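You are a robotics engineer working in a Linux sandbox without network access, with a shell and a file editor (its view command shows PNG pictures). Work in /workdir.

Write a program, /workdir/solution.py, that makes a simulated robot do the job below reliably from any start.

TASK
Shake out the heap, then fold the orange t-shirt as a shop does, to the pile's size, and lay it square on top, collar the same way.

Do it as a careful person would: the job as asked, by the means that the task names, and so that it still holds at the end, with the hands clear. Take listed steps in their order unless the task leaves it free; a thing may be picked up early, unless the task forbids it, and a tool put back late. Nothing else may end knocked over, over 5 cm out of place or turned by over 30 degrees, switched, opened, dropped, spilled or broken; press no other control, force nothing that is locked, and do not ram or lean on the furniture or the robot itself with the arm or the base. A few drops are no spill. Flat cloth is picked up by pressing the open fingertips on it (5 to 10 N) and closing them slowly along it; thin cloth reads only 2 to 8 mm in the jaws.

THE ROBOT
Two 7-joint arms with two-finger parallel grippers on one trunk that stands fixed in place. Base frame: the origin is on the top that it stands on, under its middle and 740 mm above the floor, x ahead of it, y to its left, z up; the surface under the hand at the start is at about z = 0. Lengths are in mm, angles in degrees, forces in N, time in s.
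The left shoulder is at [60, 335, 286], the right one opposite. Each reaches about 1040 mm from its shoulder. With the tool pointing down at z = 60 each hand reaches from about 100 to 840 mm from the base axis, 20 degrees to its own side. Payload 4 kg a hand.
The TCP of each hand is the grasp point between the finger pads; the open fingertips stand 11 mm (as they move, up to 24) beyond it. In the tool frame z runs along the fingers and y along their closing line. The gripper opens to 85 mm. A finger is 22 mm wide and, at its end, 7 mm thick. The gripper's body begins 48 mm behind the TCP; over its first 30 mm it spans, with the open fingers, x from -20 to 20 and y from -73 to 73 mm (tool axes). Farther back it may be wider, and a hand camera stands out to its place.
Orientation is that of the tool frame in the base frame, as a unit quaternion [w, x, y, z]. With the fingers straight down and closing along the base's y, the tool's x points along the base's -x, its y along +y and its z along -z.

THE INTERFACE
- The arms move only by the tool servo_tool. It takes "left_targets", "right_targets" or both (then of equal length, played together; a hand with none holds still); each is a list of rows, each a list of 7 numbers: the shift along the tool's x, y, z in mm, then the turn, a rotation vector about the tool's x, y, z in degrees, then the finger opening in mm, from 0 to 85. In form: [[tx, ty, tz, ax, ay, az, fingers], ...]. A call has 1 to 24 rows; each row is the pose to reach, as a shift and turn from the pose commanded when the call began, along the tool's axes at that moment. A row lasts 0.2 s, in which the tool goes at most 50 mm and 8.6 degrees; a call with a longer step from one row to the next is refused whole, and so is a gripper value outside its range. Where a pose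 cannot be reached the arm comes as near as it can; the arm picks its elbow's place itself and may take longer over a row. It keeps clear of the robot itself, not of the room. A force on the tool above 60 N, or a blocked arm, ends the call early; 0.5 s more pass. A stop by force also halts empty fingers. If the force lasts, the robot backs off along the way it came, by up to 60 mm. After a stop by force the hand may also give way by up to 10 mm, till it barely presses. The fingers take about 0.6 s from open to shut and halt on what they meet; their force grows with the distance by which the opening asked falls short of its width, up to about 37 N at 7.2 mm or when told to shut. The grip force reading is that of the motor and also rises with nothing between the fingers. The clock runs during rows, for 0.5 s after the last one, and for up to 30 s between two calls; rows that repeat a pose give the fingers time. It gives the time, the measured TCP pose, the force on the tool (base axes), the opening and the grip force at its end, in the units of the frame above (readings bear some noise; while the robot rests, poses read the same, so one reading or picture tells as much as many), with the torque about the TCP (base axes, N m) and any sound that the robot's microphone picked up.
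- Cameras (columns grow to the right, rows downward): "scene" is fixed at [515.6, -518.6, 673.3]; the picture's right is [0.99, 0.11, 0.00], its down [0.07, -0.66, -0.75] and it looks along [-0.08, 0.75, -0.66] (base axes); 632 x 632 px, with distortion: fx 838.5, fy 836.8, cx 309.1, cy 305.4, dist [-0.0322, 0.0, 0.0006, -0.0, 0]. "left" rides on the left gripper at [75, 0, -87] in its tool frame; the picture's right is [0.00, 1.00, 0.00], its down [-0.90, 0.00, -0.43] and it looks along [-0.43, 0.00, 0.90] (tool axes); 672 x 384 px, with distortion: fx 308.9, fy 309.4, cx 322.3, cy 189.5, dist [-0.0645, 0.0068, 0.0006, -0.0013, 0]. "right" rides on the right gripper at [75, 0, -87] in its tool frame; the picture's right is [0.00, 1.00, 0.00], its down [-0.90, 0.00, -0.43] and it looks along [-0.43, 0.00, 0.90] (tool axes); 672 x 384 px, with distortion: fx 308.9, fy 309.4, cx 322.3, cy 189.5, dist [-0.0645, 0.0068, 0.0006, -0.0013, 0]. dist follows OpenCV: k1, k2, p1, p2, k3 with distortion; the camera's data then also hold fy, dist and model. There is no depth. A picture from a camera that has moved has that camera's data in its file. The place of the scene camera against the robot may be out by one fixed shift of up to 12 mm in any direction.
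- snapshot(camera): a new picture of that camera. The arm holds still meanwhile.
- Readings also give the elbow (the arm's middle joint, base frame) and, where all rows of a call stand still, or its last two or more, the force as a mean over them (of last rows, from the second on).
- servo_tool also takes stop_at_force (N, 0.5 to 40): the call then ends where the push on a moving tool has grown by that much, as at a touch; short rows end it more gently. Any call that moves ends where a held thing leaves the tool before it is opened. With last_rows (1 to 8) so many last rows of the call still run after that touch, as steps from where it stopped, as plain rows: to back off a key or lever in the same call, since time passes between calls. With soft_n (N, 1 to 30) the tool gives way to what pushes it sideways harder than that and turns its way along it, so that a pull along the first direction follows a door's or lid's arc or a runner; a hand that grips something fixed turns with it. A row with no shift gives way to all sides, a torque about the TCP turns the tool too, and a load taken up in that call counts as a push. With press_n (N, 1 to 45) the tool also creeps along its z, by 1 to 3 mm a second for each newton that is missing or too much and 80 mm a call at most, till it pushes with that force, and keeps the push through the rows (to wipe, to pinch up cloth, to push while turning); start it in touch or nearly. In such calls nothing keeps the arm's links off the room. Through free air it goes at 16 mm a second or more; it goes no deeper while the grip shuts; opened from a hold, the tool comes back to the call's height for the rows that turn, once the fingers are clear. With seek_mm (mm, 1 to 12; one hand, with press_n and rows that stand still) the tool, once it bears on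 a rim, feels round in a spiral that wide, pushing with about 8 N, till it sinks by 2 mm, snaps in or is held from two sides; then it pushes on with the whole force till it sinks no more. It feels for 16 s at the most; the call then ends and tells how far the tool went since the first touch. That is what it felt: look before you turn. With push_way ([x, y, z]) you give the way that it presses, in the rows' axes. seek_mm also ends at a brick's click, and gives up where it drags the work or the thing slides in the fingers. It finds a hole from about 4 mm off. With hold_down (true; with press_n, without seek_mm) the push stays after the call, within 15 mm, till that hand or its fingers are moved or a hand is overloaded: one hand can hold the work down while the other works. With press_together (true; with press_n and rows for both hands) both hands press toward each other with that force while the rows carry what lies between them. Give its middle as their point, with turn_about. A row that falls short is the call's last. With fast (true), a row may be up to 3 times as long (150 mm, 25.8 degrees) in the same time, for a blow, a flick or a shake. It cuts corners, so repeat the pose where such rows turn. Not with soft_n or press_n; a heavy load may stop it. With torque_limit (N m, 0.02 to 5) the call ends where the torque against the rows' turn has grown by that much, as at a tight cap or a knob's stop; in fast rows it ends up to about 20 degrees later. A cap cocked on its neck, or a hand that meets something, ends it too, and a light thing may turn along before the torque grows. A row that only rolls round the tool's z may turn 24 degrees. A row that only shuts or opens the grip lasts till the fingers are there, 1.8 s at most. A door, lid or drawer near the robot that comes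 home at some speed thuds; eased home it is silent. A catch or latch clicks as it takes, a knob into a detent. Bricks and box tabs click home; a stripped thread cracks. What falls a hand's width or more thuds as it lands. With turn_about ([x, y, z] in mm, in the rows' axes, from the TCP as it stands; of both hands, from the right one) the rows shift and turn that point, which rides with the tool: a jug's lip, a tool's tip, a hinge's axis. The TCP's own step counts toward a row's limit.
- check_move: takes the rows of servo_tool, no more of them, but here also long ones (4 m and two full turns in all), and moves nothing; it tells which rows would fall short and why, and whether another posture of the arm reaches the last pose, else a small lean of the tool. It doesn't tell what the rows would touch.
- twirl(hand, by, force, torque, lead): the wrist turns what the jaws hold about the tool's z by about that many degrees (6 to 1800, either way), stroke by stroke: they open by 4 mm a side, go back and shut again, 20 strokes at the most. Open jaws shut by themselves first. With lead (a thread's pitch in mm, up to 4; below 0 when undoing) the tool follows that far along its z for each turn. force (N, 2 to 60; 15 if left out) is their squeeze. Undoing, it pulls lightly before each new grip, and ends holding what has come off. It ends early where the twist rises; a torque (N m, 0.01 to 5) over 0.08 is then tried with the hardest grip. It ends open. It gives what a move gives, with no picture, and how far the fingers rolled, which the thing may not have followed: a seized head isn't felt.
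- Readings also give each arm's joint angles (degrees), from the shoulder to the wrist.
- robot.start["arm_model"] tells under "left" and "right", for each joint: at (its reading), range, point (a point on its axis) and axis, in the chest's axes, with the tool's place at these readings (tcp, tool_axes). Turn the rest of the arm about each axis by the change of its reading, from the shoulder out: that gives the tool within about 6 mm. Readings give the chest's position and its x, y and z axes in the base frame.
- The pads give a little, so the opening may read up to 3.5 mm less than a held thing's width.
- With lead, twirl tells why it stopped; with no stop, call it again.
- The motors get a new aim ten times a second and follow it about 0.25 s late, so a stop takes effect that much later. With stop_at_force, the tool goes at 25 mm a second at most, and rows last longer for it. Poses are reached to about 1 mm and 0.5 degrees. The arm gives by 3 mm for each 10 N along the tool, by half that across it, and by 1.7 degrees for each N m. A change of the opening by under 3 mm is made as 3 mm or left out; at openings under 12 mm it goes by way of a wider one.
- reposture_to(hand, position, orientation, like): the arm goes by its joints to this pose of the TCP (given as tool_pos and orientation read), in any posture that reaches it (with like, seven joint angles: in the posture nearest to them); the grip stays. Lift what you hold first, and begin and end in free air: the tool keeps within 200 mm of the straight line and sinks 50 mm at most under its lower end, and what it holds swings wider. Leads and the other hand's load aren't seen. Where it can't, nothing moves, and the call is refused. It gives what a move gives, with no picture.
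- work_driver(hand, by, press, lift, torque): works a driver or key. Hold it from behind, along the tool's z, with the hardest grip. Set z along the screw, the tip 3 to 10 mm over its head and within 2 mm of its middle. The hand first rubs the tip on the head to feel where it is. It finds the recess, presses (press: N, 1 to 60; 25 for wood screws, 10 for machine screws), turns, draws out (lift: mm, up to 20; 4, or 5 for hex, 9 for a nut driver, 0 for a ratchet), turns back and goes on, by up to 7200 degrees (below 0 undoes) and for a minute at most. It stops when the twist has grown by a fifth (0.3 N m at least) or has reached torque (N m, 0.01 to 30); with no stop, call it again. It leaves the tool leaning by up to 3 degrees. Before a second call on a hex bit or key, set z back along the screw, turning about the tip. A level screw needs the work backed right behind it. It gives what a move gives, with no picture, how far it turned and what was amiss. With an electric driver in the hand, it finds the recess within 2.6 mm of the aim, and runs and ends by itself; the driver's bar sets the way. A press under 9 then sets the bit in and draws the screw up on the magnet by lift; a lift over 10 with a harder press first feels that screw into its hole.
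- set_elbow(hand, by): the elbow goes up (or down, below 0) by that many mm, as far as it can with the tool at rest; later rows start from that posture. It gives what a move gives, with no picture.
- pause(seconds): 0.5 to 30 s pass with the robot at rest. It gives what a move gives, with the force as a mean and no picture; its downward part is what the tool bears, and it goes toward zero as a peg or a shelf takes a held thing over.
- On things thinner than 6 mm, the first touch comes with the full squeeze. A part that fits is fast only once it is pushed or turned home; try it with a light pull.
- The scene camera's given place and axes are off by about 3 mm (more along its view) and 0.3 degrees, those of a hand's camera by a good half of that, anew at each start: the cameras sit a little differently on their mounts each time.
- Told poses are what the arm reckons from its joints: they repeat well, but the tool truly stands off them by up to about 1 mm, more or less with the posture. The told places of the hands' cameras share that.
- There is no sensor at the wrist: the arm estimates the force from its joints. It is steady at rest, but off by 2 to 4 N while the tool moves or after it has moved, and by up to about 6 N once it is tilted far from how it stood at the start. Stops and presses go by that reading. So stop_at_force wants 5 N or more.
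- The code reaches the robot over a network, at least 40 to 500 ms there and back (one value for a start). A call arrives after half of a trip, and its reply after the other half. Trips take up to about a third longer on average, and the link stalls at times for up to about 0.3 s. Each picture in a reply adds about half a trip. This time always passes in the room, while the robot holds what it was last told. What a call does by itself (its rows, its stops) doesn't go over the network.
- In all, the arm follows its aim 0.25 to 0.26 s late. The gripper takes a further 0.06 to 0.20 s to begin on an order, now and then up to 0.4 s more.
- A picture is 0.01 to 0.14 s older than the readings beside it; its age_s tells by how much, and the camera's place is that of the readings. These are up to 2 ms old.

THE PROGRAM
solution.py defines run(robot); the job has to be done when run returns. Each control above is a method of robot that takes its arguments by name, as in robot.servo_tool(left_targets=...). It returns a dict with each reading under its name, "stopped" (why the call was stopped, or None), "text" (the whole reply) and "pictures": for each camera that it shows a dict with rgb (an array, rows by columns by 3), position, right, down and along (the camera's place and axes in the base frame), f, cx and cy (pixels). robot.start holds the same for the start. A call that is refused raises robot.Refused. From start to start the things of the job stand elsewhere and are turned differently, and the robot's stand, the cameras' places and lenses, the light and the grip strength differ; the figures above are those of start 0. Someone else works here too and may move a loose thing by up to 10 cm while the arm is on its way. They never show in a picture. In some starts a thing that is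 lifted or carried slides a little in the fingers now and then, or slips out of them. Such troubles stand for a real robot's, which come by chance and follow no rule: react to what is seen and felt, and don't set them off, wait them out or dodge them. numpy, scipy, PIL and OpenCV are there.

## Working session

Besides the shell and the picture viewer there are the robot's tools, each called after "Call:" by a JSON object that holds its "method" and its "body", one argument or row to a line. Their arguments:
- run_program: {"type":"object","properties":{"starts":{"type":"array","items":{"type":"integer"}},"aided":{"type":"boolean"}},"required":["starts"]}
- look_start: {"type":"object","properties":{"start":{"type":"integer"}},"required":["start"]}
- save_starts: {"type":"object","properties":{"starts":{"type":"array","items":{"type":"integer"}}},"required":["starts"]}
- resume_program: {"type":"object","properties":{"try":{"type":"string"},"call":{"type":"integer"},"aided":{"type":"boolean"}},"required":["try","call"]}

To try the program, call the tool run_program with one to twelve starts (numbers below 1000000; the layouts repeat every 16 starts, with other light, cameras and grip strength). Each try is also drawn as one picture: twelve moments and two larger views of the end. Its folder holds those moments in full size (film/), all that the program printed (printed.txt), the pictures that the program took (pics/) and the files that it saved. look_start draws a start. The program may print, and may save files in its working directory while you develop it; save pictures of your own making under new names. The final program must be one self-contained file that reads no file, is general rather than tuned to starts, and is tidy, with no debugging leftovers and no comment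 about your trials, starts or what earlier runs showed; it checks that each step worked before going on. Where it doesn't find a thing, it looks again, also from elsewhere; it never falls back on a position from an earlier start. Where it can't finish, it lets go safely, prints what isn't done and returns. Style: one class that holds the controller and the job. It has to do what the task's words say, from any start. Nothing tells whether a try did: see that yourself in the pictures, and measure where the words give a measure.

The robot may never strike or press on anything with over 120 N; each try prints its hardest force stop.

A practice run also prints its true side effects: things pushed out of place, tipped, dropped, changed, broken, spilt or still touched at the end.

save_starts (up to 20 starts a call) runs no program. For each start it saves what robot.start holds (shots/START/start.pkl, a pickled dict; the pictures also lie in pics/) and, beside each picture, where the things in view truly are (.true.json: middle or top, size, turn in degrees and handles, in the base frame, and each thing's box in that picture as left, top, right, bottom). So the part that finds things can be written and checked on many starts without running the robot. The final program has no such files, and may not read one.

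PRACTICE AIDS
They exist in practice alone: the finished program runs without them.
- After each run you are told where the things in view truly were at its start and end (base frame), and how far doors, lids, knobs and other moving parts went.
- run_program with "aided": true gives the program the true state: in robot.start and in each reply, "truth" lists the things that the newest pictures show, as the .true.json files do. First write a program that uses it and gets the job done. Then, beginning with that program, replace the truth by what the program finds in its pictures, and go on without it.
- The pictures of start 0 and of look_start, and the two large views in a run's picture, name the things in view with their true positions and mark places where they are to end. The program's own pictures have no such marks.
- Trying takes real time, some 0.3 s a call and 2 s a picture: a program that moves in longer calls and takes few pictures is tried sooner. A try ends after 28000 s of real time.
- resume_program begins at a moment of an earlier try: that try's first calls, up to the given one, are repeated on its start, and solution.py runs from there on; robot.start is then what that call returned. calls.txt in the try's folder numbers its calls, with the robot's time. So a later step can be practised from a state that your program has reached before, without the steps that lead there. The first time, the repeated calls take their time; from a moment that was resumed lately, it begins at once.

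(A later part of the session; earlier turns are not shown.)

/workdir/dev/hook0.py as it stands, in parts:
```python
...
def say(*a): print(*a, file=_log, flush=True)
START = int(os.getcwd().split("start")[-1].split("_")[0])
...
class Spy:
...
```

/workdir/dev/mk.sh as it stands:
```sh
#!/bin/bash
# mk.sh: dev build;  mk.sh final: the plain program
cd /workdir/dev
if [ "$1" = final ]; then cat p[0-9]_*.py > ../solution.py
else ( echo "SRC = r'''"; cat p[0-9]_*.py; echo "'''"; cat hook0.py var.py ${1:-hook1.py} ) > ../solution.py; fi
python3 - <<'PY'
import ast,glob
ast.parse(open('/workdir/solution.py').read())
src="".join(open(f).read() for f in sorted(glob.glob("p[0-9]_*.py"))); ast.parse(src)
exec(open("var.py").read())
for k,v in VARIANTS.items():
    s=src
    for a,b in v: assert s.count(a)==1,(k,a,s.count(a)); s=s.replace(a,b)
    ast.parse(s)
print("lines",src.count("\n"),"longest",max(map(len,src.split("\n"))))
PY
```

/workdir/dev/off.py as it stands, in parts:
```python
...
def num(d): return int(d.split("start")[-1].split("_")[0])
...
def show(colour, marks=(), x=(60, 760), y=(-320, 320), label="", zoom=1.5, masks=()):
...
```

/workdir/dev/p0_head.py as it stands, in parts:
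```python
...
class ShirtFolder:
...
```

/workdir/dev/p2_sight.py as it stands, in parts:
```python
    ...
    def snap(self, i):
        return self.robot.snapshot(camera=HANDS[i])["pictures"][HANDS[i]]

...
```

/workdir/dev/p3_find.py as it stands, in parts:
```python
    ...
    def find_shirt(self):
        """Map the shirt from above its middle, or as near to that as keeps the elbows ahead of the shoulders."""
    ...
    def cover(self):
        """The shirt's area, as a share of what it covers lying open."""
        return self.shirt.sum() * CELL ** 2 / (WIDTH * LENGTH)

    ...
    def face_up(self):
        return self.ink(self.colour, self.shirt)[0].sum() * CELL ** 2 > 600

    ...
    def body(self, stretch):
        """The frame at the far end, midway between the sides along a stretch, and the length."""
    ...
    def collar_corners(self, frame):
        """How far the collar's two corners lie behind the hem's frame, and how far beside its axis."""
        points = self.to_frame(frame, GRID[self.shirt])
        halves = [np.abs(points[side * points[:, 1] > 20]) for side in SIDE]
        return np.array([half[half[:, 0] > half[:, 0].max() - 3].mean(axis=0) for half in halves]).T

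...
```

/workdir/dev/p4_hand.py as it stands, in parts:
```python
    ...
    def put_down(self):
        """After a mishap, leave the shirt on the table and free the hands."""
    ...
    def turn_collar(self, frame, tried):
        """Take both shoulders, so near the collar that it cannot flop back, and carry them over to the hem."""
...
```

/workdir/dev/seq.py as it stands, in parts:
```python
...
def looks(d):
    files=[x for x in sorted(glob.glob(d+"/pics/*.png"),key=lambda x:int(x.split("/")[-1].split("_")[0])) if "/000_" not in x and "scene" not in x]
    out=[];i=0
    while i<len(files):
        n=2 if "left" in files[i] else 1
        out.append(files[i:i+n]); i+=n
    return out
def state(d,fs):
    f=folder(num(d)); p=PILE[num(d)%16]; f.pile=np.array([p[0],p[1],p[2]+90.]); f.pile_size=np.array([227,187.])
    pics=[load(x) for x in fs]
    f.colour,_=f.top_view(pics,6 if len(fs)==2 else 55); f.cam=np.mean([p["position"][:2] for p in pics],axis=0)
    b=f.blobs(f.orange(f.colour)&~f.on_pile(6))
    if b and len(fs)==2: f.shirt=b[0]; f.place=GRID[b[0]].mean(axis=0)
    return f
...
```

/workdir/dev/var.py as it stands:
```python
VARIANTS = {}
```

Call:
{"method": "run_program", "body": {
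  "starts": [652,653,654,655,656,657,658,664,665,666,680,696]
}}

```text
start 652: the program ran to its end; ended at 208 s after 95 calls; force stops 0; side effects: none; picture: runs/039_start652/film.png
truly, at the start (base frame, mm): orange t-shirt middle [536.0, -18.0, 32.0], its own corners (two of the hem, then the upper outer ends) [[458.0, -32.0, 1.0], [529.0, -16.0, 1.0], [597.0, -111.0, 1.0], [472.0, 52.0, 1.0]], the middle of its top edge [622.0, -31.0, 5.0], 21% lying open; yellow plug middle [436.0, 226.0, 6.0], turned -179.0 degrees; yellow plug middle [394.0, 226.0, 6.0], turned -1.0 degrees; blue plug middle [361.0, 226.0, 6.0], turned -179.0 degrees; blue plug middle [319.0, 226.0, 6.0], turned -1.0 degrees; black plug middle [286.0, 226.0, 6.0], turned -179.0 degrees; yellow lead middle [415.0, 308.0, 3.0]; blue lead middle [340.0, 308.0, 3.0]; black plug middle [244.0, 226.0, 6.0], turned -1.0 degrees; folded orange t-shirt middle [342.0, -460.0, 31.0], turned -100.0 degrees; folded orange t-shirt middle [352.0, -463.0, 10.0], turned -103.0 degrees; red plug middle [211.0, 226.0, 6.0], turned -179.0 degrees; black lead middle [265.0, 308.0, 3.0]; red plug middle [169.0, 226.0, 6.0], turned -1.0 degrees; red lead middle [190.0, 308.0, 3.0]
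truly, at the end (base frame, mm): orange t-shirt middle [337.0, -456.0, 55.0], its own corners (two of the hem, then the upper outer ends) [[435.0, -448.0, 47.0], [398.0, -507.0, 47.0], [327.0, -441.0, 47.0], [350.0, -486.0, 55.0]], the middle of its top edge [455.0, -482.0, 42.0], 27% lying open; folded orange t-shirt middle [342.0, -460.0, 31.0], turned -100.0 degrees

start 653: the program ran to its end; ended at 881 s after 412 calls; force stops 0; side effects: none; picture: runs/039_start653/film.png
truly, at the start (base frame, mm): orange t-shirt middle [574.0, 130.0, 32.0], its own corners (two of the hem, then the upper outer ends) [[494.0, 134.0, 1.0], [568.0, 134.0, 1.0], [613.0, 26.0, 1.0], [527.0, 212.0, 1.0]], the middle of its top edge [655.0, 99.0, 5.0], 21% lying open; yellow plug middle [444.0, 426.0, 6.0], turned -1.0 degrees; blue plug middle [411.0, 426.0, 6.0], turned -179.0 degrees; yellow plug middle [486.0, 426.0, 6.0], turned -179.0 degrees; blue plug middle [369.0, 426.0, 6.0], turned -1.0 degrees; black plug middle [336.0, 426.0, 6.0], turned -179.0 degrees; black plug middle [294.0, 426.0, 6.0], turned -1.0 degrees; yellow lead middle [465.0, 508.0, 3.0]; blue lead middle [390.0, 508.0, 3.0]; red plug middle [261.0, 426.0, 6.0], turned -179.0 degrees; folded orange t-shirt middle [433.0, -255.0, 31.0], turned -55.0 degrees; black lead middle [315.0, 508.0, 3.0]; folded orange t-shirt middle [438.0, -250.0, 10.0], turned -57.0 degrees; red plug middle [219.0, 426.0, 6.0], turned -1.0 degrees; red lead middle [240.0, 508.0, 3.0]
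truly, at the end (base frame, mm): orange t-shirt middle [431.0, -254.0, 57.0], its own corners (two of the hem, then the upper outer ends) [[494.0, -163.0, 46.0], [517.0, -242.0, 45.0], [420.0, -240.0, 46.0], [473.0, -253.0, 55.0]], the middle of its top edge [522.0, -187.0, 43.0], 27% lying open; folded orange t-shirt middle [433.0, -255.0, 31.0], turned -55.0 degrees

start 654: the program ran to its end; ended at 171 s after 84 calls; force stops 0; side effects: none; picture: runs/039_start654/film.png
truly, at the start (base frame, mm): orange t-shirt middle [513.0, -9.0, 32.0], its own corners (two of the hem, then the upper outer ends) [[434.0, -1.0, 1.0], [507.0, -5.0, 1.0], [546.0, -115.0, 1.0], [471.0, 76.0, 1.0]], the middle of its top edge [593.0, -45.0, 5.0], 21% lying open; yellow plug middle [436.0, 276.0, 6.0], turned -179.0 degrees; yellow plug middle [394.0, 276.0, 6.0], turned -1.0 degrees; blue plug middle [361.0, 276.0, 6.0], turned -179.0 degrees; yellow lead middle [415.0, 358.0, 3.0]; blue plug middle [319.0, 276.0, 6.0], turned -1.0 degrees; black plug middle [286.0, 276.0, 6.0], turned -179.0 degrees; blue lead middle [340.0, 358.0, 3.0]; black plug middle [244.0, 276.0, 6.0], turned -1.0 degrees; folded orange t-shirt middle [368.0, -376.0, 31.0], turned -105.0 degrees; folded orange t-shirt middle [378.0, -376.0, 10.0], turned -107.0 degrees; red plug middle [211.0, 276.0, 6.0], turned -179.0 degrees; red plug middle [169.0, 276.0, 6.0], turned -1.0 degrees
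truly, at the end (base frame, mm): orange t-shirt middle [363.0, -374.0, 55.0], its own corners (two of the hem, then the upper outer ends) [[442.0, -377.0, 52.0], [441.0, -412.0, 52.0], [362.0, -351.0, 46.0], [386.0, -417.0, 55.0]], the middle of its top edge [478.0, -413.0, 41.0], 28% lying open

start 655: the program ran to its end; ended at 179 s after 83 calls; force stops 0; side effects: none; picture: runs/039_start655/film.png
truly, at the start (base frame, mm): orange t-shirt middle [545.0, 68.0, 32.0], its own corners (two of the hem, then the upper outer ends) [[473.0, 34.0, 1.0], [538.0, 69.0, 1.0], [628.0, -6.0, 1.0], [465.0, 119.0, 1.0]], the middle of its top edge [632.0, 78.0, 5.0], 21% lying open; yellow plug middle [436.0, 276.0, 6.0], turned -179.0 degrees; yellow plug middle [394.0, 276.0, 6.0], turned -1.0 degrees; blue plug middle [361.0, 276.0, 6.0], turned -179.0 degrees; blue plug middle [319.0, 276.0, 6.0], turned -1.0 degrees; black plug middle [286.0, 276.0, 6.0], turned -179.0 degrees; yellow lead middle [415.0, 358.0, 3.0]; blue lead middle [340.0, 358.0, 3.0]; black plug middle [244.0, 276.0, 6.0], turned -1.0 degrees; folded orange t-shirt middle [384.0, -376.0, 31.0], turned -118.0 degrees; red plug middle [211.0, 276.0, 6.0], turned -179.0 degrees; black lead middle [265.0, 358.0, 3.0]; folded orange t-shirt middle [393.0, -373.0, 10.0], turned -121.0 degrees; red plug middle [169.0, 276.0, 6.0], turned -1.0 degrees; red lead middle [190.0, 358.0, 3.0]
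truly, at the end (base frame, mm): orange t-shirt middle [379.0, -370.0, 55.0], its own corners (two of the hem, then the upper outer ends) [[472.0, -393.0, 48.0], [444.0, -433.0, 56.0], [388.0, -346.0, 49.0], [391.0, -413.0, 54.0]], the middle of its top edge [483.0, -429.0, 42.0], 27% lying open

start 656: the program ran to its end; ended at 217 s after 102 calls; force stops 0; side effects: none; picture: runs/039_start656/film.png
truly, at the start (base frame, mm): orange t-shirt middle [576.0, -36.0, 32.0], its own corners (two of the hem, then the upper outer ends) [[497.0, -30.0, 1.0], [570.0, -32.0, 1.0], [611.0, -141.0, 1.0], [532.0, 48.0, 1.0]], the middle of its top edge [656.0, -70.0, 5.0], 21% lying open; yellow plug middle [436.0, 276.0, 6.0], turned -179.0 degrees; yellow plug middle [394.0, 276.0, 6.0], turned -1.0 degrees; yellow lead middle [415.0, 358.0, 3.0]; blue plug middle [361.0, 276.0, 6.0], turned -179.0 degrees; blue plug middle [319.0, 276.0, 6.0], turned -1.0 degrees; blue lead middle [340.0, 358.0, 3.0]; black plug middle [286.0, 276.0, 6.0], turned -179.0 degrees; folded orange t-shirt middle [269.0, -360.0, 31.0], turned -57.0 degrees; folded orange t-shirt middle [274.0, -355.0, 10.0], turned -60.0 degrees; black plug middle [244.0, 276.0, 6.0], turned -1.0 degrees; black lead middle [265.0, 358.0, 3.0]; red plug middle [211.0, 276.0, 6.0], turned -179.0 degrees; red lead middle [190.0, 358.0, 3.0]; red plug middle [169.0, 276.0, 6.0], turned -1.0 degrees
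truly, at the end (base frame, mm): orange t-shirt middle [264.0, -361.0, 55.0], its own corners (two of the hem, then the upper outer ends) [[321.0, -289.0, 45.0], [349.0, -332.0, 45.0], [235.0, -341.0, 46.0], [296.0, -370.0, 61.0]], the middle of its top edge [365.0, -297.0, 42.0], 27% lying open; folded orange t-shirt middle [269.0, -360.0, 31.0], turned -57.0 degrees

start 657: the program ran to its end; ended at 211 s after 83 calls; force stops 0; side effects: none; picture: runs/039_start657/film.png
truly, at the start (base frame, mm): orange t-shirt middle [531.0, -15.0, 32.0], its own corners (two of the hem, then the upper outer ends) [[452.0, -10.0, 1.0], [525.0, -11.0, 1.0], [568.0, -119.0, 1.0], [486.0, 68.0, 1.0]], the middle of its top edge [612.0, -47.0, 5.0], 21% lying open; yellow plug middle [436.0, 276.0, 6.0], turned -179.0 degrees; yellow plug middle [394.0, 276.0, 6.0], turned -1.0 degrees; blue plug middle [361.0, 276.0, 6.0], turned -179.0 degrees; blue plug middle [319.0, 276.0, 6.0], turned -1.0 degrees; black plug middle [286.0, 276.0, 6.0], turned -179.0 degrees; folded orange t-shirt middle [360.0, -370.0, 31.0], turned -71.0 degrees; yellow lead middle [415.0, 358.0, 3.0]; folded orange t-shirt middle [369.0, -360.0, 10.0], turned -73.0 degrees; blue lead middle [340.0, 358.0, 3.0]; black plug middle [244.0, 276.0, 6.0], turned -1.0 degrees; red plug middle [211.0, 276.0, 6.0], turned -179.0 degrees; black lead middle [265.0, 358.0, 3.0]; red plug middle [169.0, 276.0, 6.0], turned -1.0 degrees; red lead middle [190.0, 358.0, 3.0]
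truly, at the end (base frame, mm): orange t-shirt middle [356.0, -365.0, 55.0], its own corners (two of the hem, then the upper outer ends) [[433.0, -316.0, 48.0], [448.0, -365.0, 47.0], [351.0, -350.0, 47.0], [397.0, -387.0, 57.0]], the middle of its top edge [468.0, -326.0, 42.0], 28% lying open; folded orange t-shirt middle [360.0, -370.0, 31.0], turned -71.0 degrees

start 658: the program ran to its end; ended at 185 s after 92 calls; force stops 0; side effects: none; picture: runs/039_start658/film.png
truly, at the start (base frame, mm): orange t-shirt middle [597.0, 95.0, 32.0], its own corners (two of the hem, then the upper outer ends) [[520.0, 117.0, 1.0], [592.0, 100.0, 1.0], [611.0, -15.0, 1.0], [570.0, 186.0, 1.0]], the middle of its top edge [669.0, 46.0, 5.0], 21% lying open; yellow plug middle [486.0, 326.0, 6.0], turned -179.0 degrees; yellow plug middle [444.0, 326.0, 6.0], turned -1.0 degrees; blue plug middle [411.0, 326.0, 6.0], turned -179.0 degrees; folded orange t-shirt middle [346.0, -325.0, 31.0], turned -81.0 degrees; blue plug middle [369.0, 326.0, 6.0], turned -1.0 degrees; folded orange t-shirt middle [357.0, -314.0, 10.0], turned -84.0 degrees; black plug middle [336.0, 326.0, 6.0], turned -179.0 degrees; yellow lead middle [465.0, 408.0, 3.0]; blue lead middle [390.0, 408.0, 3.0]; black plug middle [294.0, 326.0, 6.0], turned -1.0 degrees; red plug middle [261.0, 326.0, 6.0], turned -179.0 degrees; black lead middle [315.0, 408.0, 3.0]; red plug middle [219.0, 326.0, 6.0], turned -1.0 degrees; red lead middle [240.0, 408.0, 3.0]
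truly, at the end (base frame, mm): orange t-shirt middle [339.0, -326.0, 56.0], its own corners (two of the hem, then the upper outer ends) [[415.0, -296.0, 50.0], [425.0, -362.0, 48.0], [335.0, -302.0, 58.0], [365.0, -357.0, 57.0]], the middle of its top edge [453.0, -314.0, 43.0], 26% lying open

start 664: the program ran to its end; ended at 319 s after 134 calls; force stops 0; side effects: none; picture: runs/039_start664/film.png
truly, at the start (base frame, mm): orange t-shirt middle [470.0, 251.0, 32.0], its own corners (two of the hem, then the upper outer ends) [[393.0, 229.0, 1.0], [463.0, 253.0, 1.0], [540.0, 165.0, 1.0], [399.0, 314.0, 1.0]], the middle of its top edge [557.0, 247.0, 5.0], 20% lying open; yellow plug middle [336.0, 476.0, 6.0], turned -179.0 degrees; yellow lead middle [315.0, 558.0, 3.0]; yellow plug middle [294.0, 476.0, 6.0], turned -1.0 degrees; folded orange t-shirt middle [310.0, -152.0, 31.0], turned -110.0 degrees; blue plug middle [261.0, 476.0, 6.0], turned -179.0 degrees; folded orange t-shirt middle [319.0, -149.0, 10.0], turned -113.0 degrees; blue lead middle [240.0, 558.0, 3.0]; blue plug middle [219.0, 476.0, 6.0], turned -1.0 degrees; black plug middle [186.0, 476.0, 6.0], turned -179.0 degrees; black lead middle [165.0, 558.0, 3.0]; black plug middle [144.0, 476.0, 6.0], turned -1.0 degrees
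truly, at the end (base frame, mm): orange t-shirt middle [296.0, -144.0, 57.0], its own corners (two of the hem, then the upper outer ends) [[412.0, -107.0, 47.0], [362.0, -188.0, 45.0], [294.0, -106.0, 51.0], [300.0, -187.0, 58.0]], the middle of its top edge [404.0, -182.0, 46.0], 25% lying open; folded orange t-shirt middle [310.0, -152.0, 31.0], turned -110.0 degrees; folded orange t-shirt middle [319.0, -149.0, 10.0], turned -113.0 degrees

start 665: the program ran to its end; ended at 206 s after 87 calls; force stops 0; side effects: none; picture: runs/039_start665/film.png
truly, at the start (base frame, mm): orange t-shirt middle [544.0, 249.0, 32.0], its own corners (two of the hem, then the upper outer ends) [[465.0, 255.0, 1.0], [538.0, 253.0, 1.0], [581.0, 144.0, 1.0], [499.0, 332.0, 1.0]], the middle of its top edge [624.0, 216.0, 5.0], 21% lying open; folded orange t-shirt middle [396.0, -211.0, 31.0], turned -121.0 degrees; folded orange t-shirt middle [404.0, -208.0, 10.0], turned -123.0 degrees; yellow plug middle [436.0, 476.0, 6.0], turned -179.0 degrees; yellow plug middle [394.0, 476.0, 6.0], turned -1.0 degrees; blue plug middle [361.0, 476.0, 6.0], turned -179.0 degrees; blue plug middle [319.0, 476.0, 6.0], turned -1.0 degrees; black plug middle [286.0, 476.0, 6.0], turned -179.0 degrees; yellow lead middle [415.0, 558.0, 3.0]; blue lead middle [340.0, 558.0, 3.0]; black lead middle [265.0, 558.0, 3.0]
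truly, at the end (base frame, mm): orange t-shirt middle [387.0, -208.0, 56.0], its own corners (two of the hem, then the upper outer ends) [[469.0, -224.0, 45.0], [424.0, -285.0, 55.0], [375.0, -198.0, 46.0], [393.0, -257.0, 61.0]], the middle of its top edge [487.0, -274.0, 43.0], 28% lying open; folded orange t-shirt middle [396.0, -211.0, 31.0], turned -121.0 degrees; folded orange t-shirt middle [404.0, -208.0, 10.0], turned -123.0 degrees

start 666: the program ran to its end; ended at 913 s after 388 calls; force stops 0; side effects: none; picture: runs/039_start666/film.png
truly, at the start (base frame, mm): orange t-shirt middle [466.0, 149.0, 32.0], its own corners (two of the hem, then the upper outer ends) [[389.0, 168.0, 1.0], [461.0, 154.0, 1.0], [485.0, 40.0, 1.0], [436.0, 239.0, 1.0]], the middle of its top edge [540.0, 103.0, 5.0], 21% lying open; yellow plug middle [386.0, 426.0, 6.0], turned -179.0 degrees; folded orange t-shirt middle [331.0, -203.0, 31.0], turned -73.0 degrees; yellow lead middle [365.0, 508.0, 3.0]; yellow plug middle [344.0, 426.0, 6.0], turned -1.0 degrees; folded orange t-shirt middle [341.0, -192.0, 10.0], turned -76.0 degrees; blue plug middle [311.0, 426.0, 6.0], turned -179.0 degrees; blue lead middle [290.0, 508.0, 3.0]; blue plug middle [269.0, 426.0, 6.0], turned -1.0 degrees; black plug middle [236.0, 426.0, 6.0], turned -179.0 degrees; black lead middle [215.0, 508.0, 3.0]; black plug middle [194.0, 426.0, 6.0], turned -1.0 degrees; red plug middle [161.0, 426.0, 6.0], turned -179.0 degrees
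truly, at the end (base frame, mm): orange t-shirt middle [316.0, -221.0, 59.0], its own corners (two of the hem, then the upper outer ends) [[375.0, -176.0, 47.0], [358.0, -277.0, 43.0], [293.0, -218.0, 48.0], [281.0, -153.0, 43.0]], the middle of its top edge [424.0, -177.0, 43.0], 27% lying open; folded orange t-shirt middle [331.0, -203.0, 31.0], turned -73.0 degrees; folded orange t-shirt middle [341.0, -192.0, 10.0], turned -76.0 degrees

start 680: the program ran to its end; ended at 249 s after 98 calls; force stops 0; side effects: none; picture: runs/039_start680/film.png
truly, at the start (base frame, mm): orange t-shirt middle [470.0, 251.0, 32.0], its own corners (two of the hem, then the upper outer ends) [[393.0, 229.0, 1.0], [463.0, 253.0, 1.0], [540.0, 165.0, 1.0], [399.0, 314.0, 1.0]], the middle of its top edge [557.0, 247.0, 5.0], 20% lying open; yellow plug middle [336.0, 476.0, 6.0], turned -179.0 degrees; yellow plug middle [294.0, 476.0, 6.0], turned -1.0 degrees; yellow lead middle [315.0, 558.0, 3.0]; folded orange t-shirt middle [310.0, -152.0, 31.0], turned -110.0 degrees; blue plug middle [261.0, 476.0, 6.0], turned -179.0 degrees; folded orange t-shirt middle [319.0, -149.0, 10.0], turned -113.0 degrees; blue lead middle [240.0, 558.0, 3.0]
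truly, at the end (base frame, mm): orange t-shirt middle [307.0, -149.0, 58.0], its own corners (two of the hem, then the upper outer ends) [[400.0, -158.0, 45.0], [371.0, -205.0, 48.0], [283.0, -136.0, 57.0], [318.0, -197.0, 57.0]], the middle of its top edge [415.0, -186.0, 43.0], 25% lying open; folded orange t-shirt middle [310.0, -152.0, 31.0], turned -110.0 degrees; folded orange t-shirt middle [319.0, -149.0, 10.0], turned -113.0 degrees

start 696: the program ran to its end; ended at 245 s after 108 calls; force stops 0; side effects: none; picture: runs/039_start696/film.png
truly, at the start (base frame, mm): orange t-shirt middle [470.0, 251.0, 32.0], its own corners (two of the hem, then the upper outer ends) [[393.0, 229.0, 1.0], [463.0, 253.0, 1.0], [540.0, 165.0, 1.0], [399.0, 314.0, 1.0]], the middle of its top edge [557.0, 247.0, 5.0], 20% lying open; yellow plug middle [336.0, 476.0, 6.0], turned -179.0 degrees; folded orange t-shirt middle [310.0, -152.0, 31.0], turned -110.0 degrees; folded orange t-shirt middle [319.0, -149.0, 10.0], turned -113.0 degrees; yellow plug middle [294.0, 476.0, 6.0], turned -1.0 degrees; yellow lead middle [315.0, 558.0, 3.0]; blue plug middle [261.0, 476.0, 6.0], turned -179.0 degrees; blue plug middle [219.0, 476.0, 6.0], turned -1.0 degrees; blue lead middle [240.0, 558.0, 3.0]; black plug middle [186.0, 476.0, 6.0], turned -179.0 degrees
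truly, at the end (base frame, mm): orange t-shirt middle [299.0, -150.0, 56.0], its own corners (two of the hem, then the upper outer ends) [[380.0, -157.0, 52.0], [365.0, -204.0, 47.0], [297.0, -121.0, 49.0], [302.0, -180.0, 62.0]], the middle of its top edge [394.0, -191.0, 61.0], 26% lying open; folded orange t-shirt middle [310.0, -152.0, 31.0], turned -110.0 degrees; folded orange t-shirt middle [319.0, -149.0, 10.0], turned -113.0 degrees
```

```bash
cd /workdir/dev; grep . ../runs/039_*/printed.txt; python fin.py 039
```

```text
652 looks 12 strip [170, 180, 184, 184, 178] packet 223x200 fill 0.91 over 26 | end s -105..114 t -98..103 print turn -5
653 looks 41 strip [170, 174, 175, 171, 173] packet 215x198 fill 0.90 over 19 | end s -103..118 t -91..108 print turn -2
654 looks 11 strip [170, 176, 178, 174, 160] packet 224x191 fill 0.90 over 24 | end s -103..118 t -94..99 print turn -7
655 looks 11 strip [164, 168, 174, 166, 160] packet 223x188 fill 0.90 over 21 | end s -111..112 t -92..108 print turn -5
656 looks 13 strip [172, 182, 176, 176, 172] packet 227x199 fill 0.90 over 24 | end s -106..119 t -98..100 print turn -3
657 looks 11 strip [166, 174, 172, 166, 160] packet 226x193 fill 0.90 over 22 | end s -102..124 t -92..109 print turn -6
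658 looks 12 strip [168, 176, 178, 170, 166] packet 220x200 fill 0.89 over 22 | end s -108..113 t -97..97 print turn -3
664 looks 14 strip [158, 166, 170, 172, 164] packet 214x190 fill 0.94 over 4 | end s -111..103 t -92..98 print turn 1
665 looks 11 strip [164, 176, 180, 174, 166] packet 228x195 fill 0.90 over 27 | end s -111..110 t -99..101 print turn -6
666 looks 40 strip [168, 178, 182, 184, 180] packet 227x204 fill 0.87 over 28 | end s -121..106 t -109..97 print turn -6
680 looks 12 strip [158, 166, 170, 170, 160] packet 215x186 fill 0.91 over 13 | end s -103..115 t -100..99 print turn 2
696 looks 13 strip [174, 182, 182, 172, 154] packet 223x200 fill 0.86 over 17 | end s -109..110 t -97..99 print turn -2
```

View /tmp/v.png

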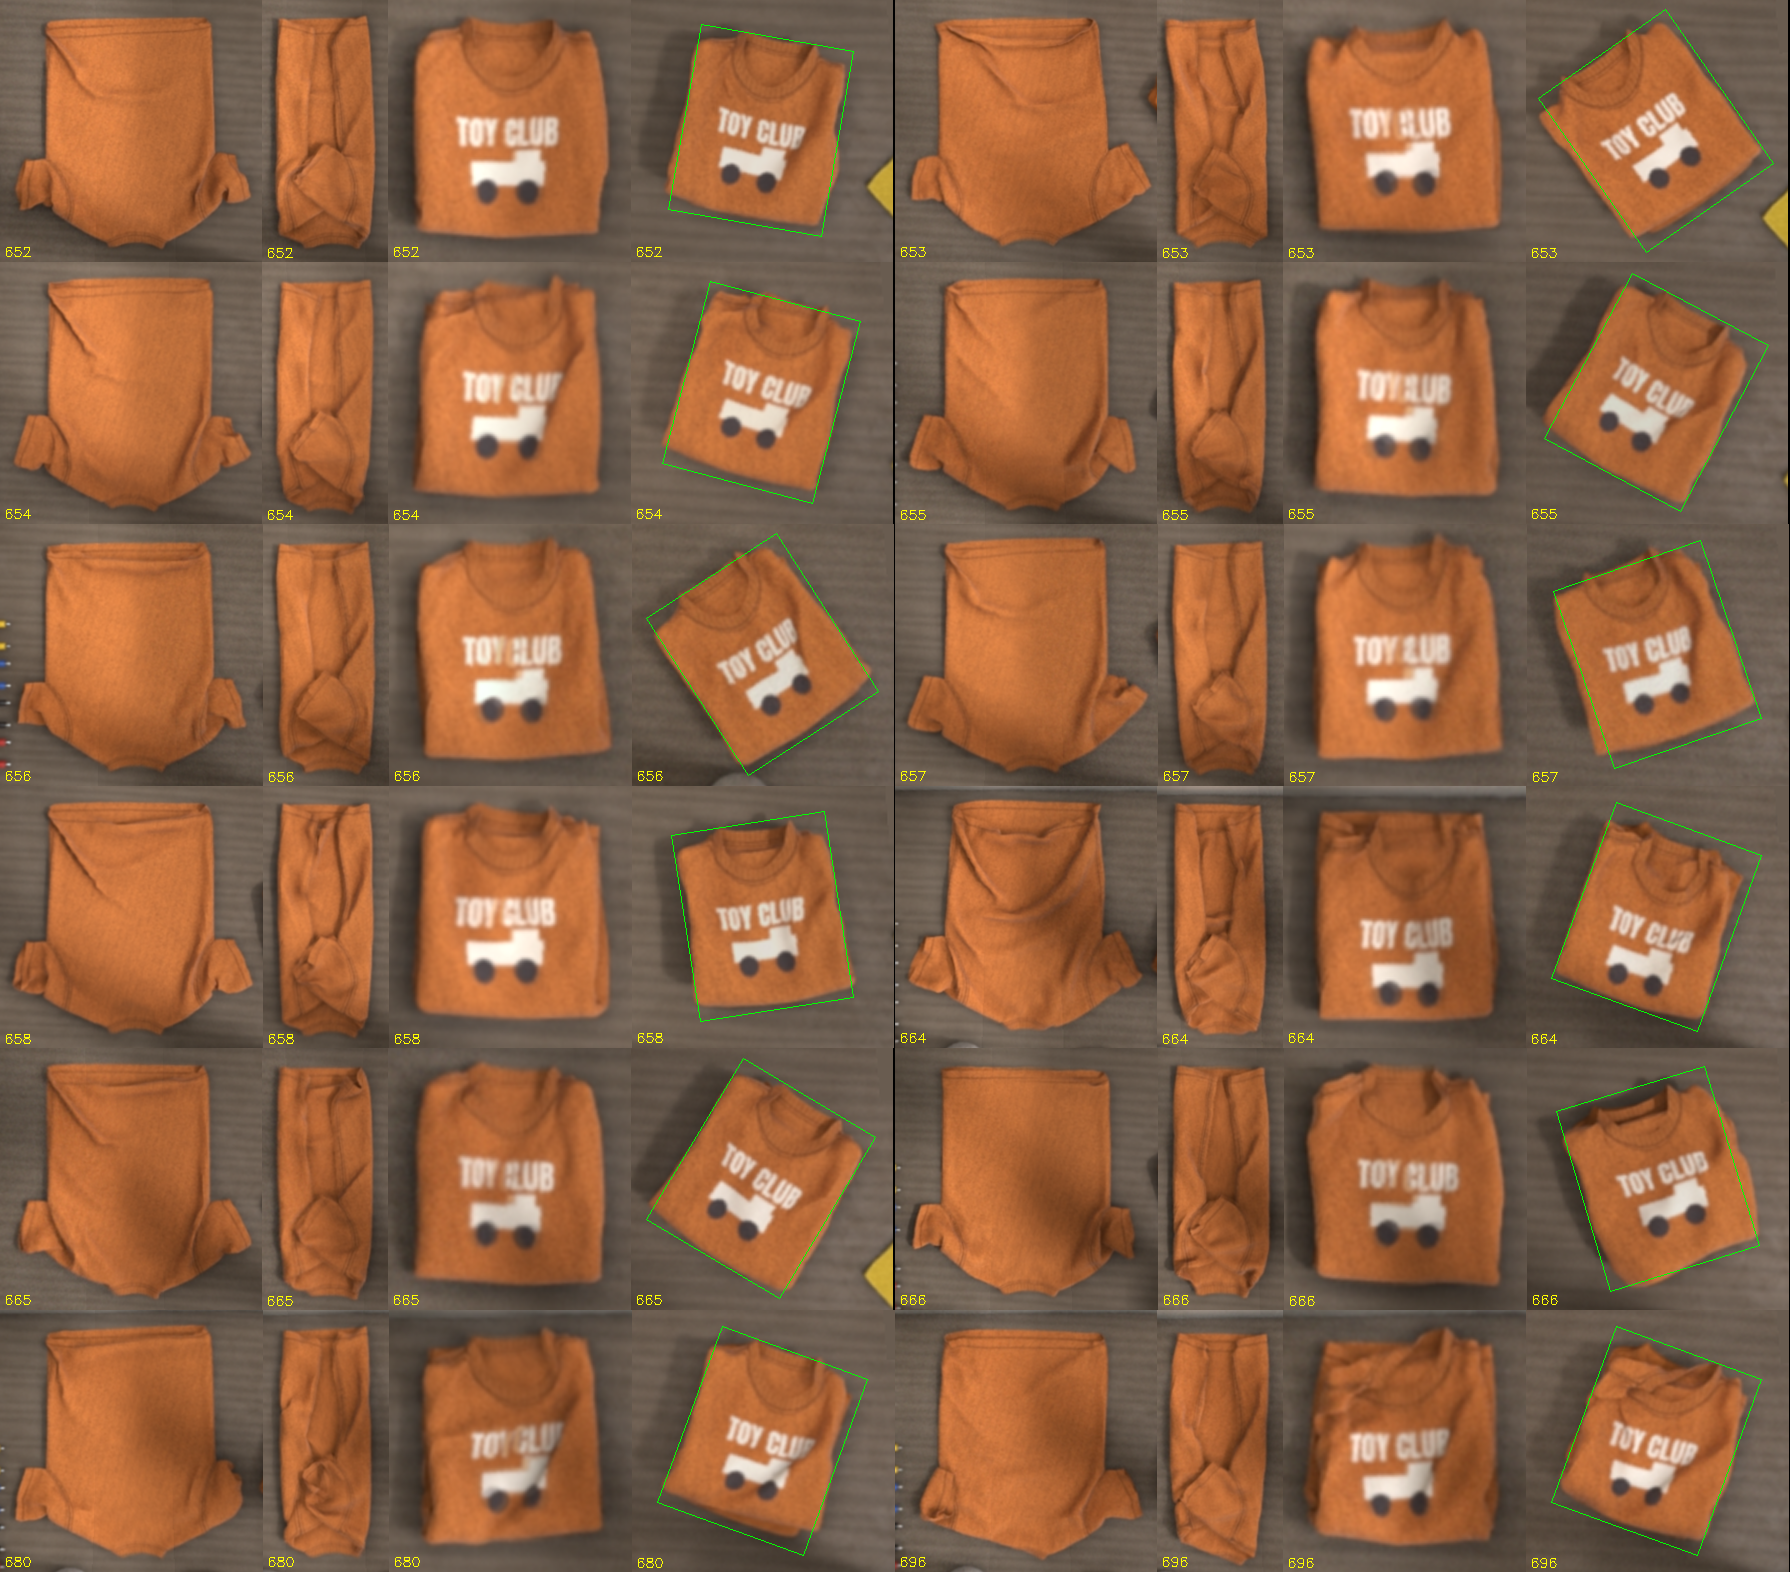

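```bash
cd /workdir/dev; Z=0.9 python seq.py 039 653 8 "L[2:]"; cp /tmp/v.png /tmp/v1.png; Z=0.9 python seq.py 039 666 8 "L[2:]"
```

```text
(no output)
```

View /tmp/v1.png

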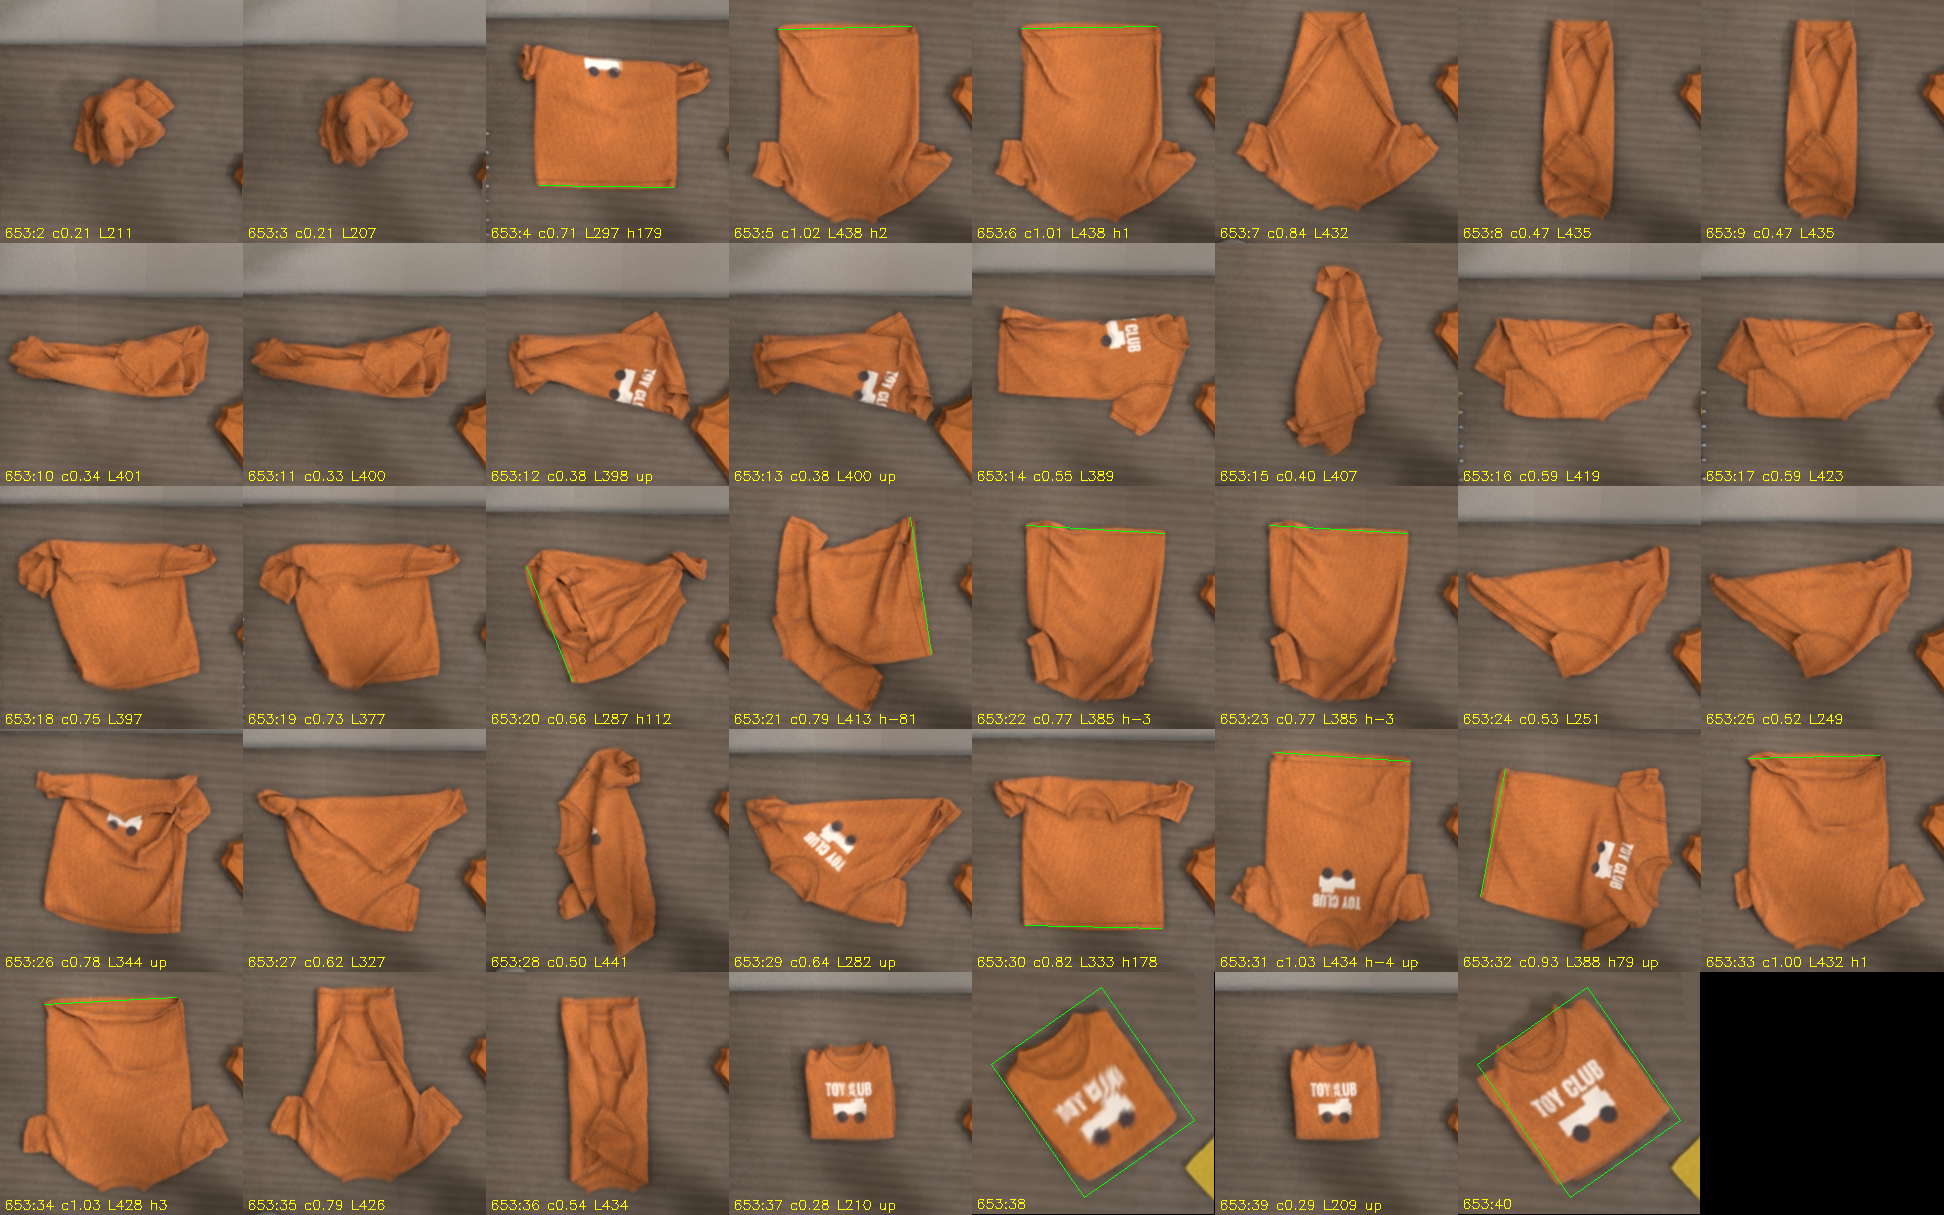

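View /tmp/v.png

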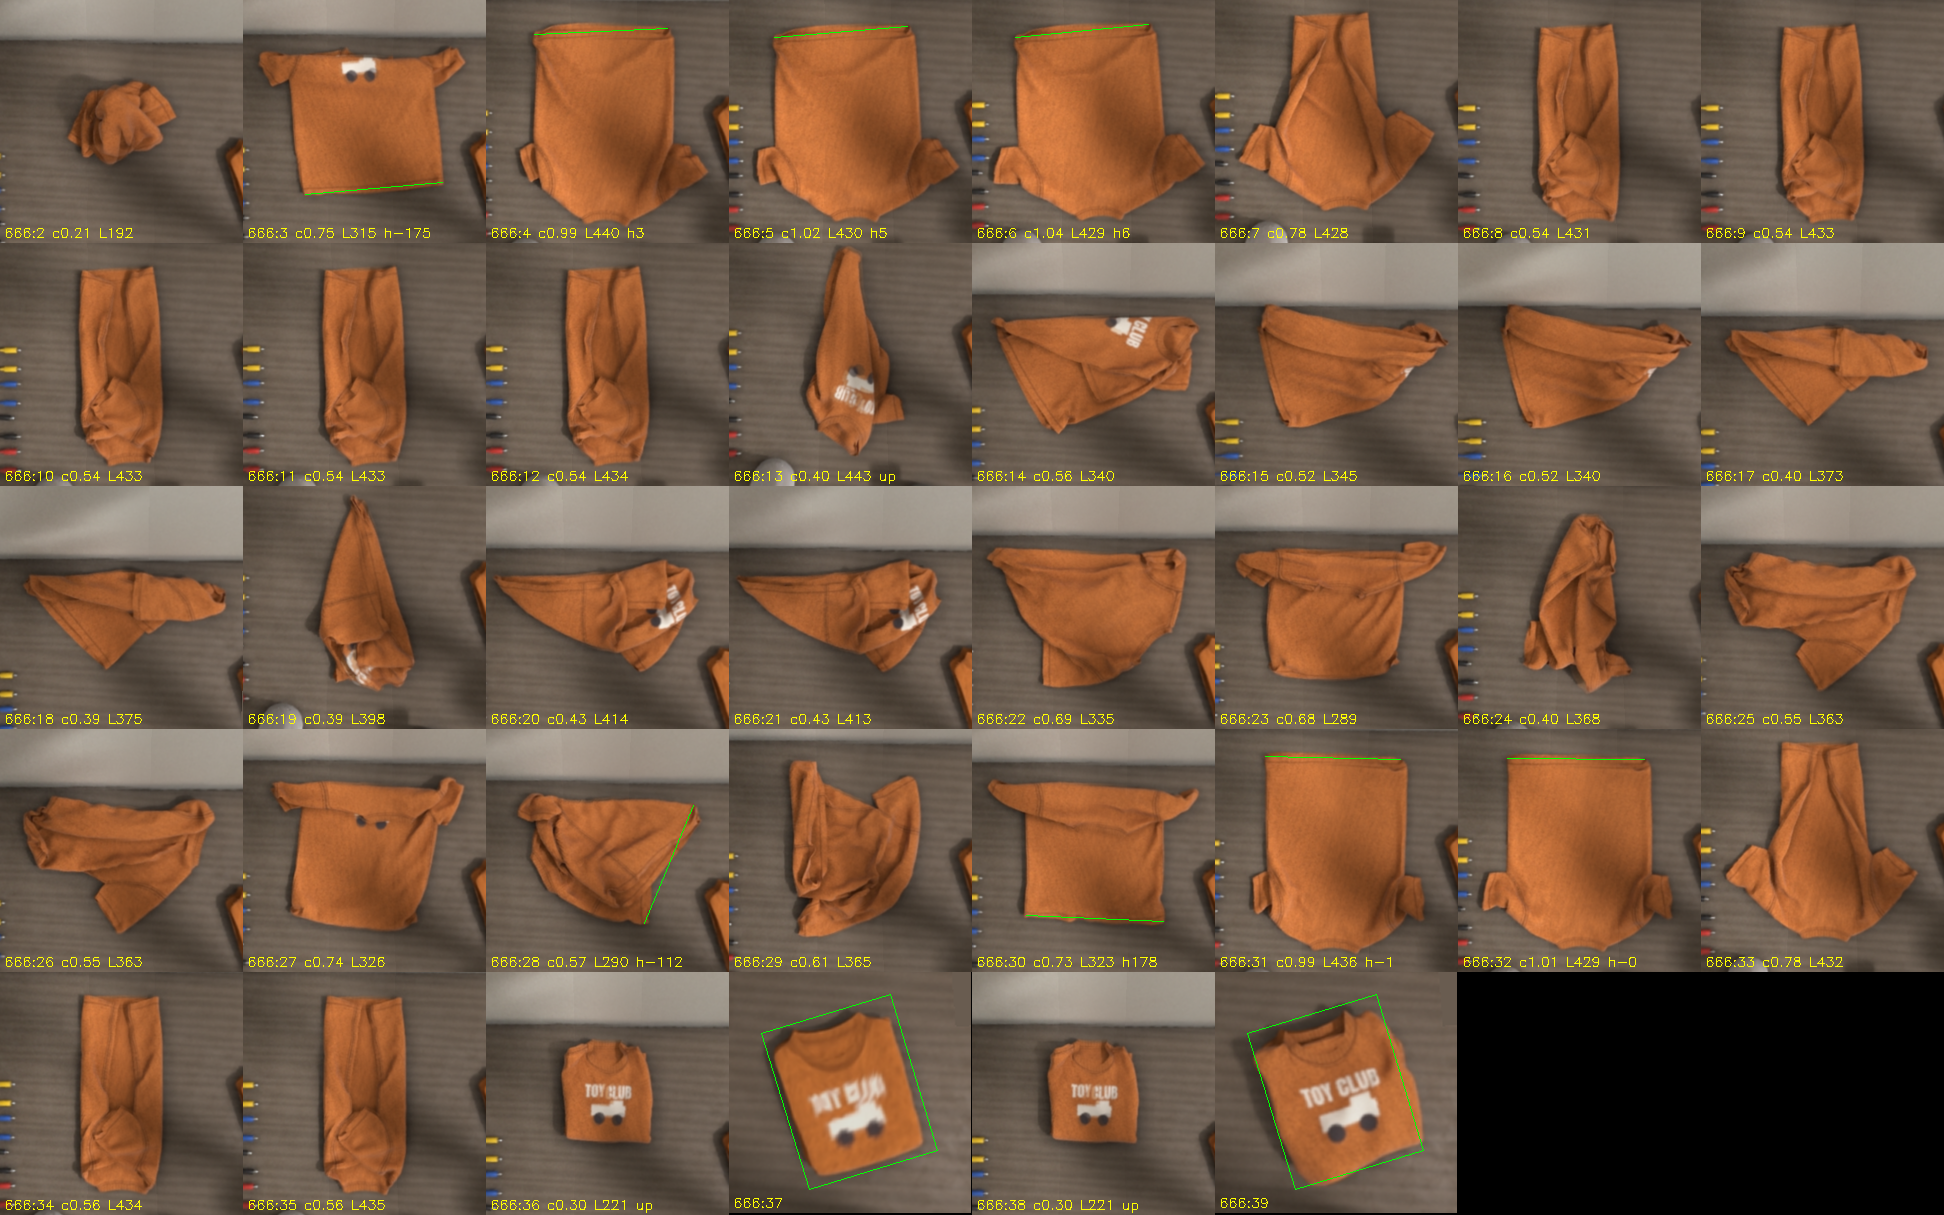

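```bash
cd /workdir/dev; python3 - <<'E'
L=[l.split() for l in open('/workdir/runs/039_start666/calls.txt')]
n=0
for l in L[:125]:
    if l[-1]=='snapshot': n+=1
    if 15<=n<=25: print(l[0],l[1],l[-1][:4],end='; ')
E
cat > hook_t.py <<'E'
for _old, _new in VARIANTS.get(0, []):
    assert SRC.count(_old) == 1, _old
    SRC = SRC.replace(_old, _new)
exec(compile(SRC, "sol", "exec"))
def run(robot):
    np.set_printoptions(precision=1, suppress=True, legacy="1.25")
    say(VARIANTS.get(0))
    f = ShirtFolder(Spy(robot)); f.pile_size = np.array([226., 187]); f.pile_top = 38
    if START % 16 == 8:
        f.walls = np.array([593., 690]); f.pile = np.array([311, -150, -20.]); f.lane = np.array([553, 213., 0]); f.place = np.array([350., 215])
    else:
        f.walls = np.array([642., 640]); f.pile = np.array([331, -203, 17.]); f.lane = np.array([576, 160., 0]); f.place = np.array([370., 160])
    try:
        f.find_shirt(); frame, length = f.body(350); say("strip", frame, length, f.collar_corners(frame))
        try: f.turn_collar(frame, 0)
        except RuntimeError as e: say("Error", e); f.snap(0); f.snap(1); f.put_down()
        f.find_shirt()
    except Exception: say(traceback.format_exc()[-600:])
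E
echo; bash mk.sh hook_t.py
```

```text
67 155.6 snap; 68 159.1 serv; 69 160.9 serv; 70 164.0 serv; 71 165.1 serv; 72 171.1 serv; 73 177.2 serv; 74 178.3 serv; 75 181.2 serv; 76 183.3 repo; 77 183.6 snap; 78 184.1 snap; 79 188.0 serv; 80 189.9 serv; 81 193.2 serv; 82 194.2 serv; 83 196.5 serv; 84 199.5 serv; 85 202.4 repo; 86 202.7 snap; 87 203.2 snap; 88 207.6 serv; 89 209.5 serv; 90 212.0 serv; 91 213.0 serv; 92 215.1 serv; 93 218.1 serv; 94 221.1 repo; 95 221.4 snap; 96 222.0 snap; 97 226.3 serv; 98 228.2 serv; 99 230.6 serv; 100 231.6 serv; 101 234.4 serv; 102 237.5 serv; 103 240.6 repo; 104 240.9 snap; 105 241.4 snap; 106 243.0 serv; 107 244.8 serv; 108 246.4 serv; 109 246.8 snap; 110 247.2 snap; 111 250.0 serv; 112 251.8 serv; 113 254.1 serv; 114 255.6 serv; 115 259.4 serv; 116 261.9 serv; 117 267.8 serv; 118 270.3 serv; 119 272.4 serv; 
lines 855 longest 115
```

```bash
cd /workdir/dev; cat > t_states.py <<'E'
from seq import *
from multiprocessing import Pool
def get(d):
    out=[]
    try:
        for k,fs in enumerate(looks(d)):
            if len(fs)==2 and k>2:
                f=state(d,fs)
                if f.shirt.any() and f.cover()>0.42:
                    m=f.place; im=show(f.colour,x=(m[0]-270,m[0]+270),y=(m[1]-270,m[1]+270),zoom=1)
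                    out.append((d[-12:],num(d),k,np.packbits(f.shirt),m,im,bool(f.face_up())))
    except Exception as e: print(d,e)
    return out
ds=[d for r in ("018","019","024","025","026","027","031","032","033","039") for d in sorted(glob.glob(f"/workdir/runs/{r}*"),key=num)]
with Pool(2) as p: D=sum(p.map(get,ds,1),[])
pickle.dump(D,open("/tmp/states.pkl","wb")); print(len(D))
E
nohup python t_states.py > /tmp/states.log 2>&1 &
echo started
```

```text
started
```

Call:
{"method": "resume_program", "body": {
  "try": "039_start666",
  "call": 78,
  "aided": true
}}

```text
start 666: the program ran to its end; ended at 207 s after 14 calls; force stops 0; side effects: none; picture: runs/040_start666/film.png
truly, at the start (base frame, mm): orange t-shirt middle [466.0, 149.0, 32.0], its own corners (two of the hem, then the upper outer ends) [[389.0, 168.0, 1.0], [461.0, 154.0, 1.0], [485.0, 40.0, 1.0], [436.0, 239.0, 1.0]], the middle of its top edge [540.0, 103.0, 5.0], 21% lying open; yellow plug middle [386.0, 426.0, 6.0], turned -179.0 degrees; folded orange t-shirt middle [331.0, -203.0, 31.0], turned -73.0 degrees; yellow lead middle [365.0, 508.0, 3.0]; yellow plug middle [344.0, 426.0, 6.0], turned -1.0 degrees; folded orange t-shirt middle [341.0, -192.0, 10.0], turned -76.0 degrees; blue plug middle [311.0, 426.0, 6.0], turned -179.0 degrees; blue lead middle [290.0, 508.0, 3.0]; blue plug middle [269.0, 426.0, 6.0], turned -1.0 degrees; black plug middle [236.0, 426.0, 6.0], turned -179.0 degrees; black lead middle [215.0, 508.0, 3.0]; black plug middle [194.0, 426.0, 6.0], turned -1.0 degrees; red plug middle [161.0, 426.0, 6.0], turned -179.0 degrees
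truly, at the end (base frame, mm): orange t-shirt middle [340.0, 184.0, 8.0], its own corners (two of the hem, then the upper outer ends) [[527.0, 197.0, 5.0], [552.0, 156.0, 6.0], [257.0, 237.0, 18.0], [227.0, 148.0, 13.0]], the middle of its top edge [139.0, 159.0, 2.0], 50% lying open
```

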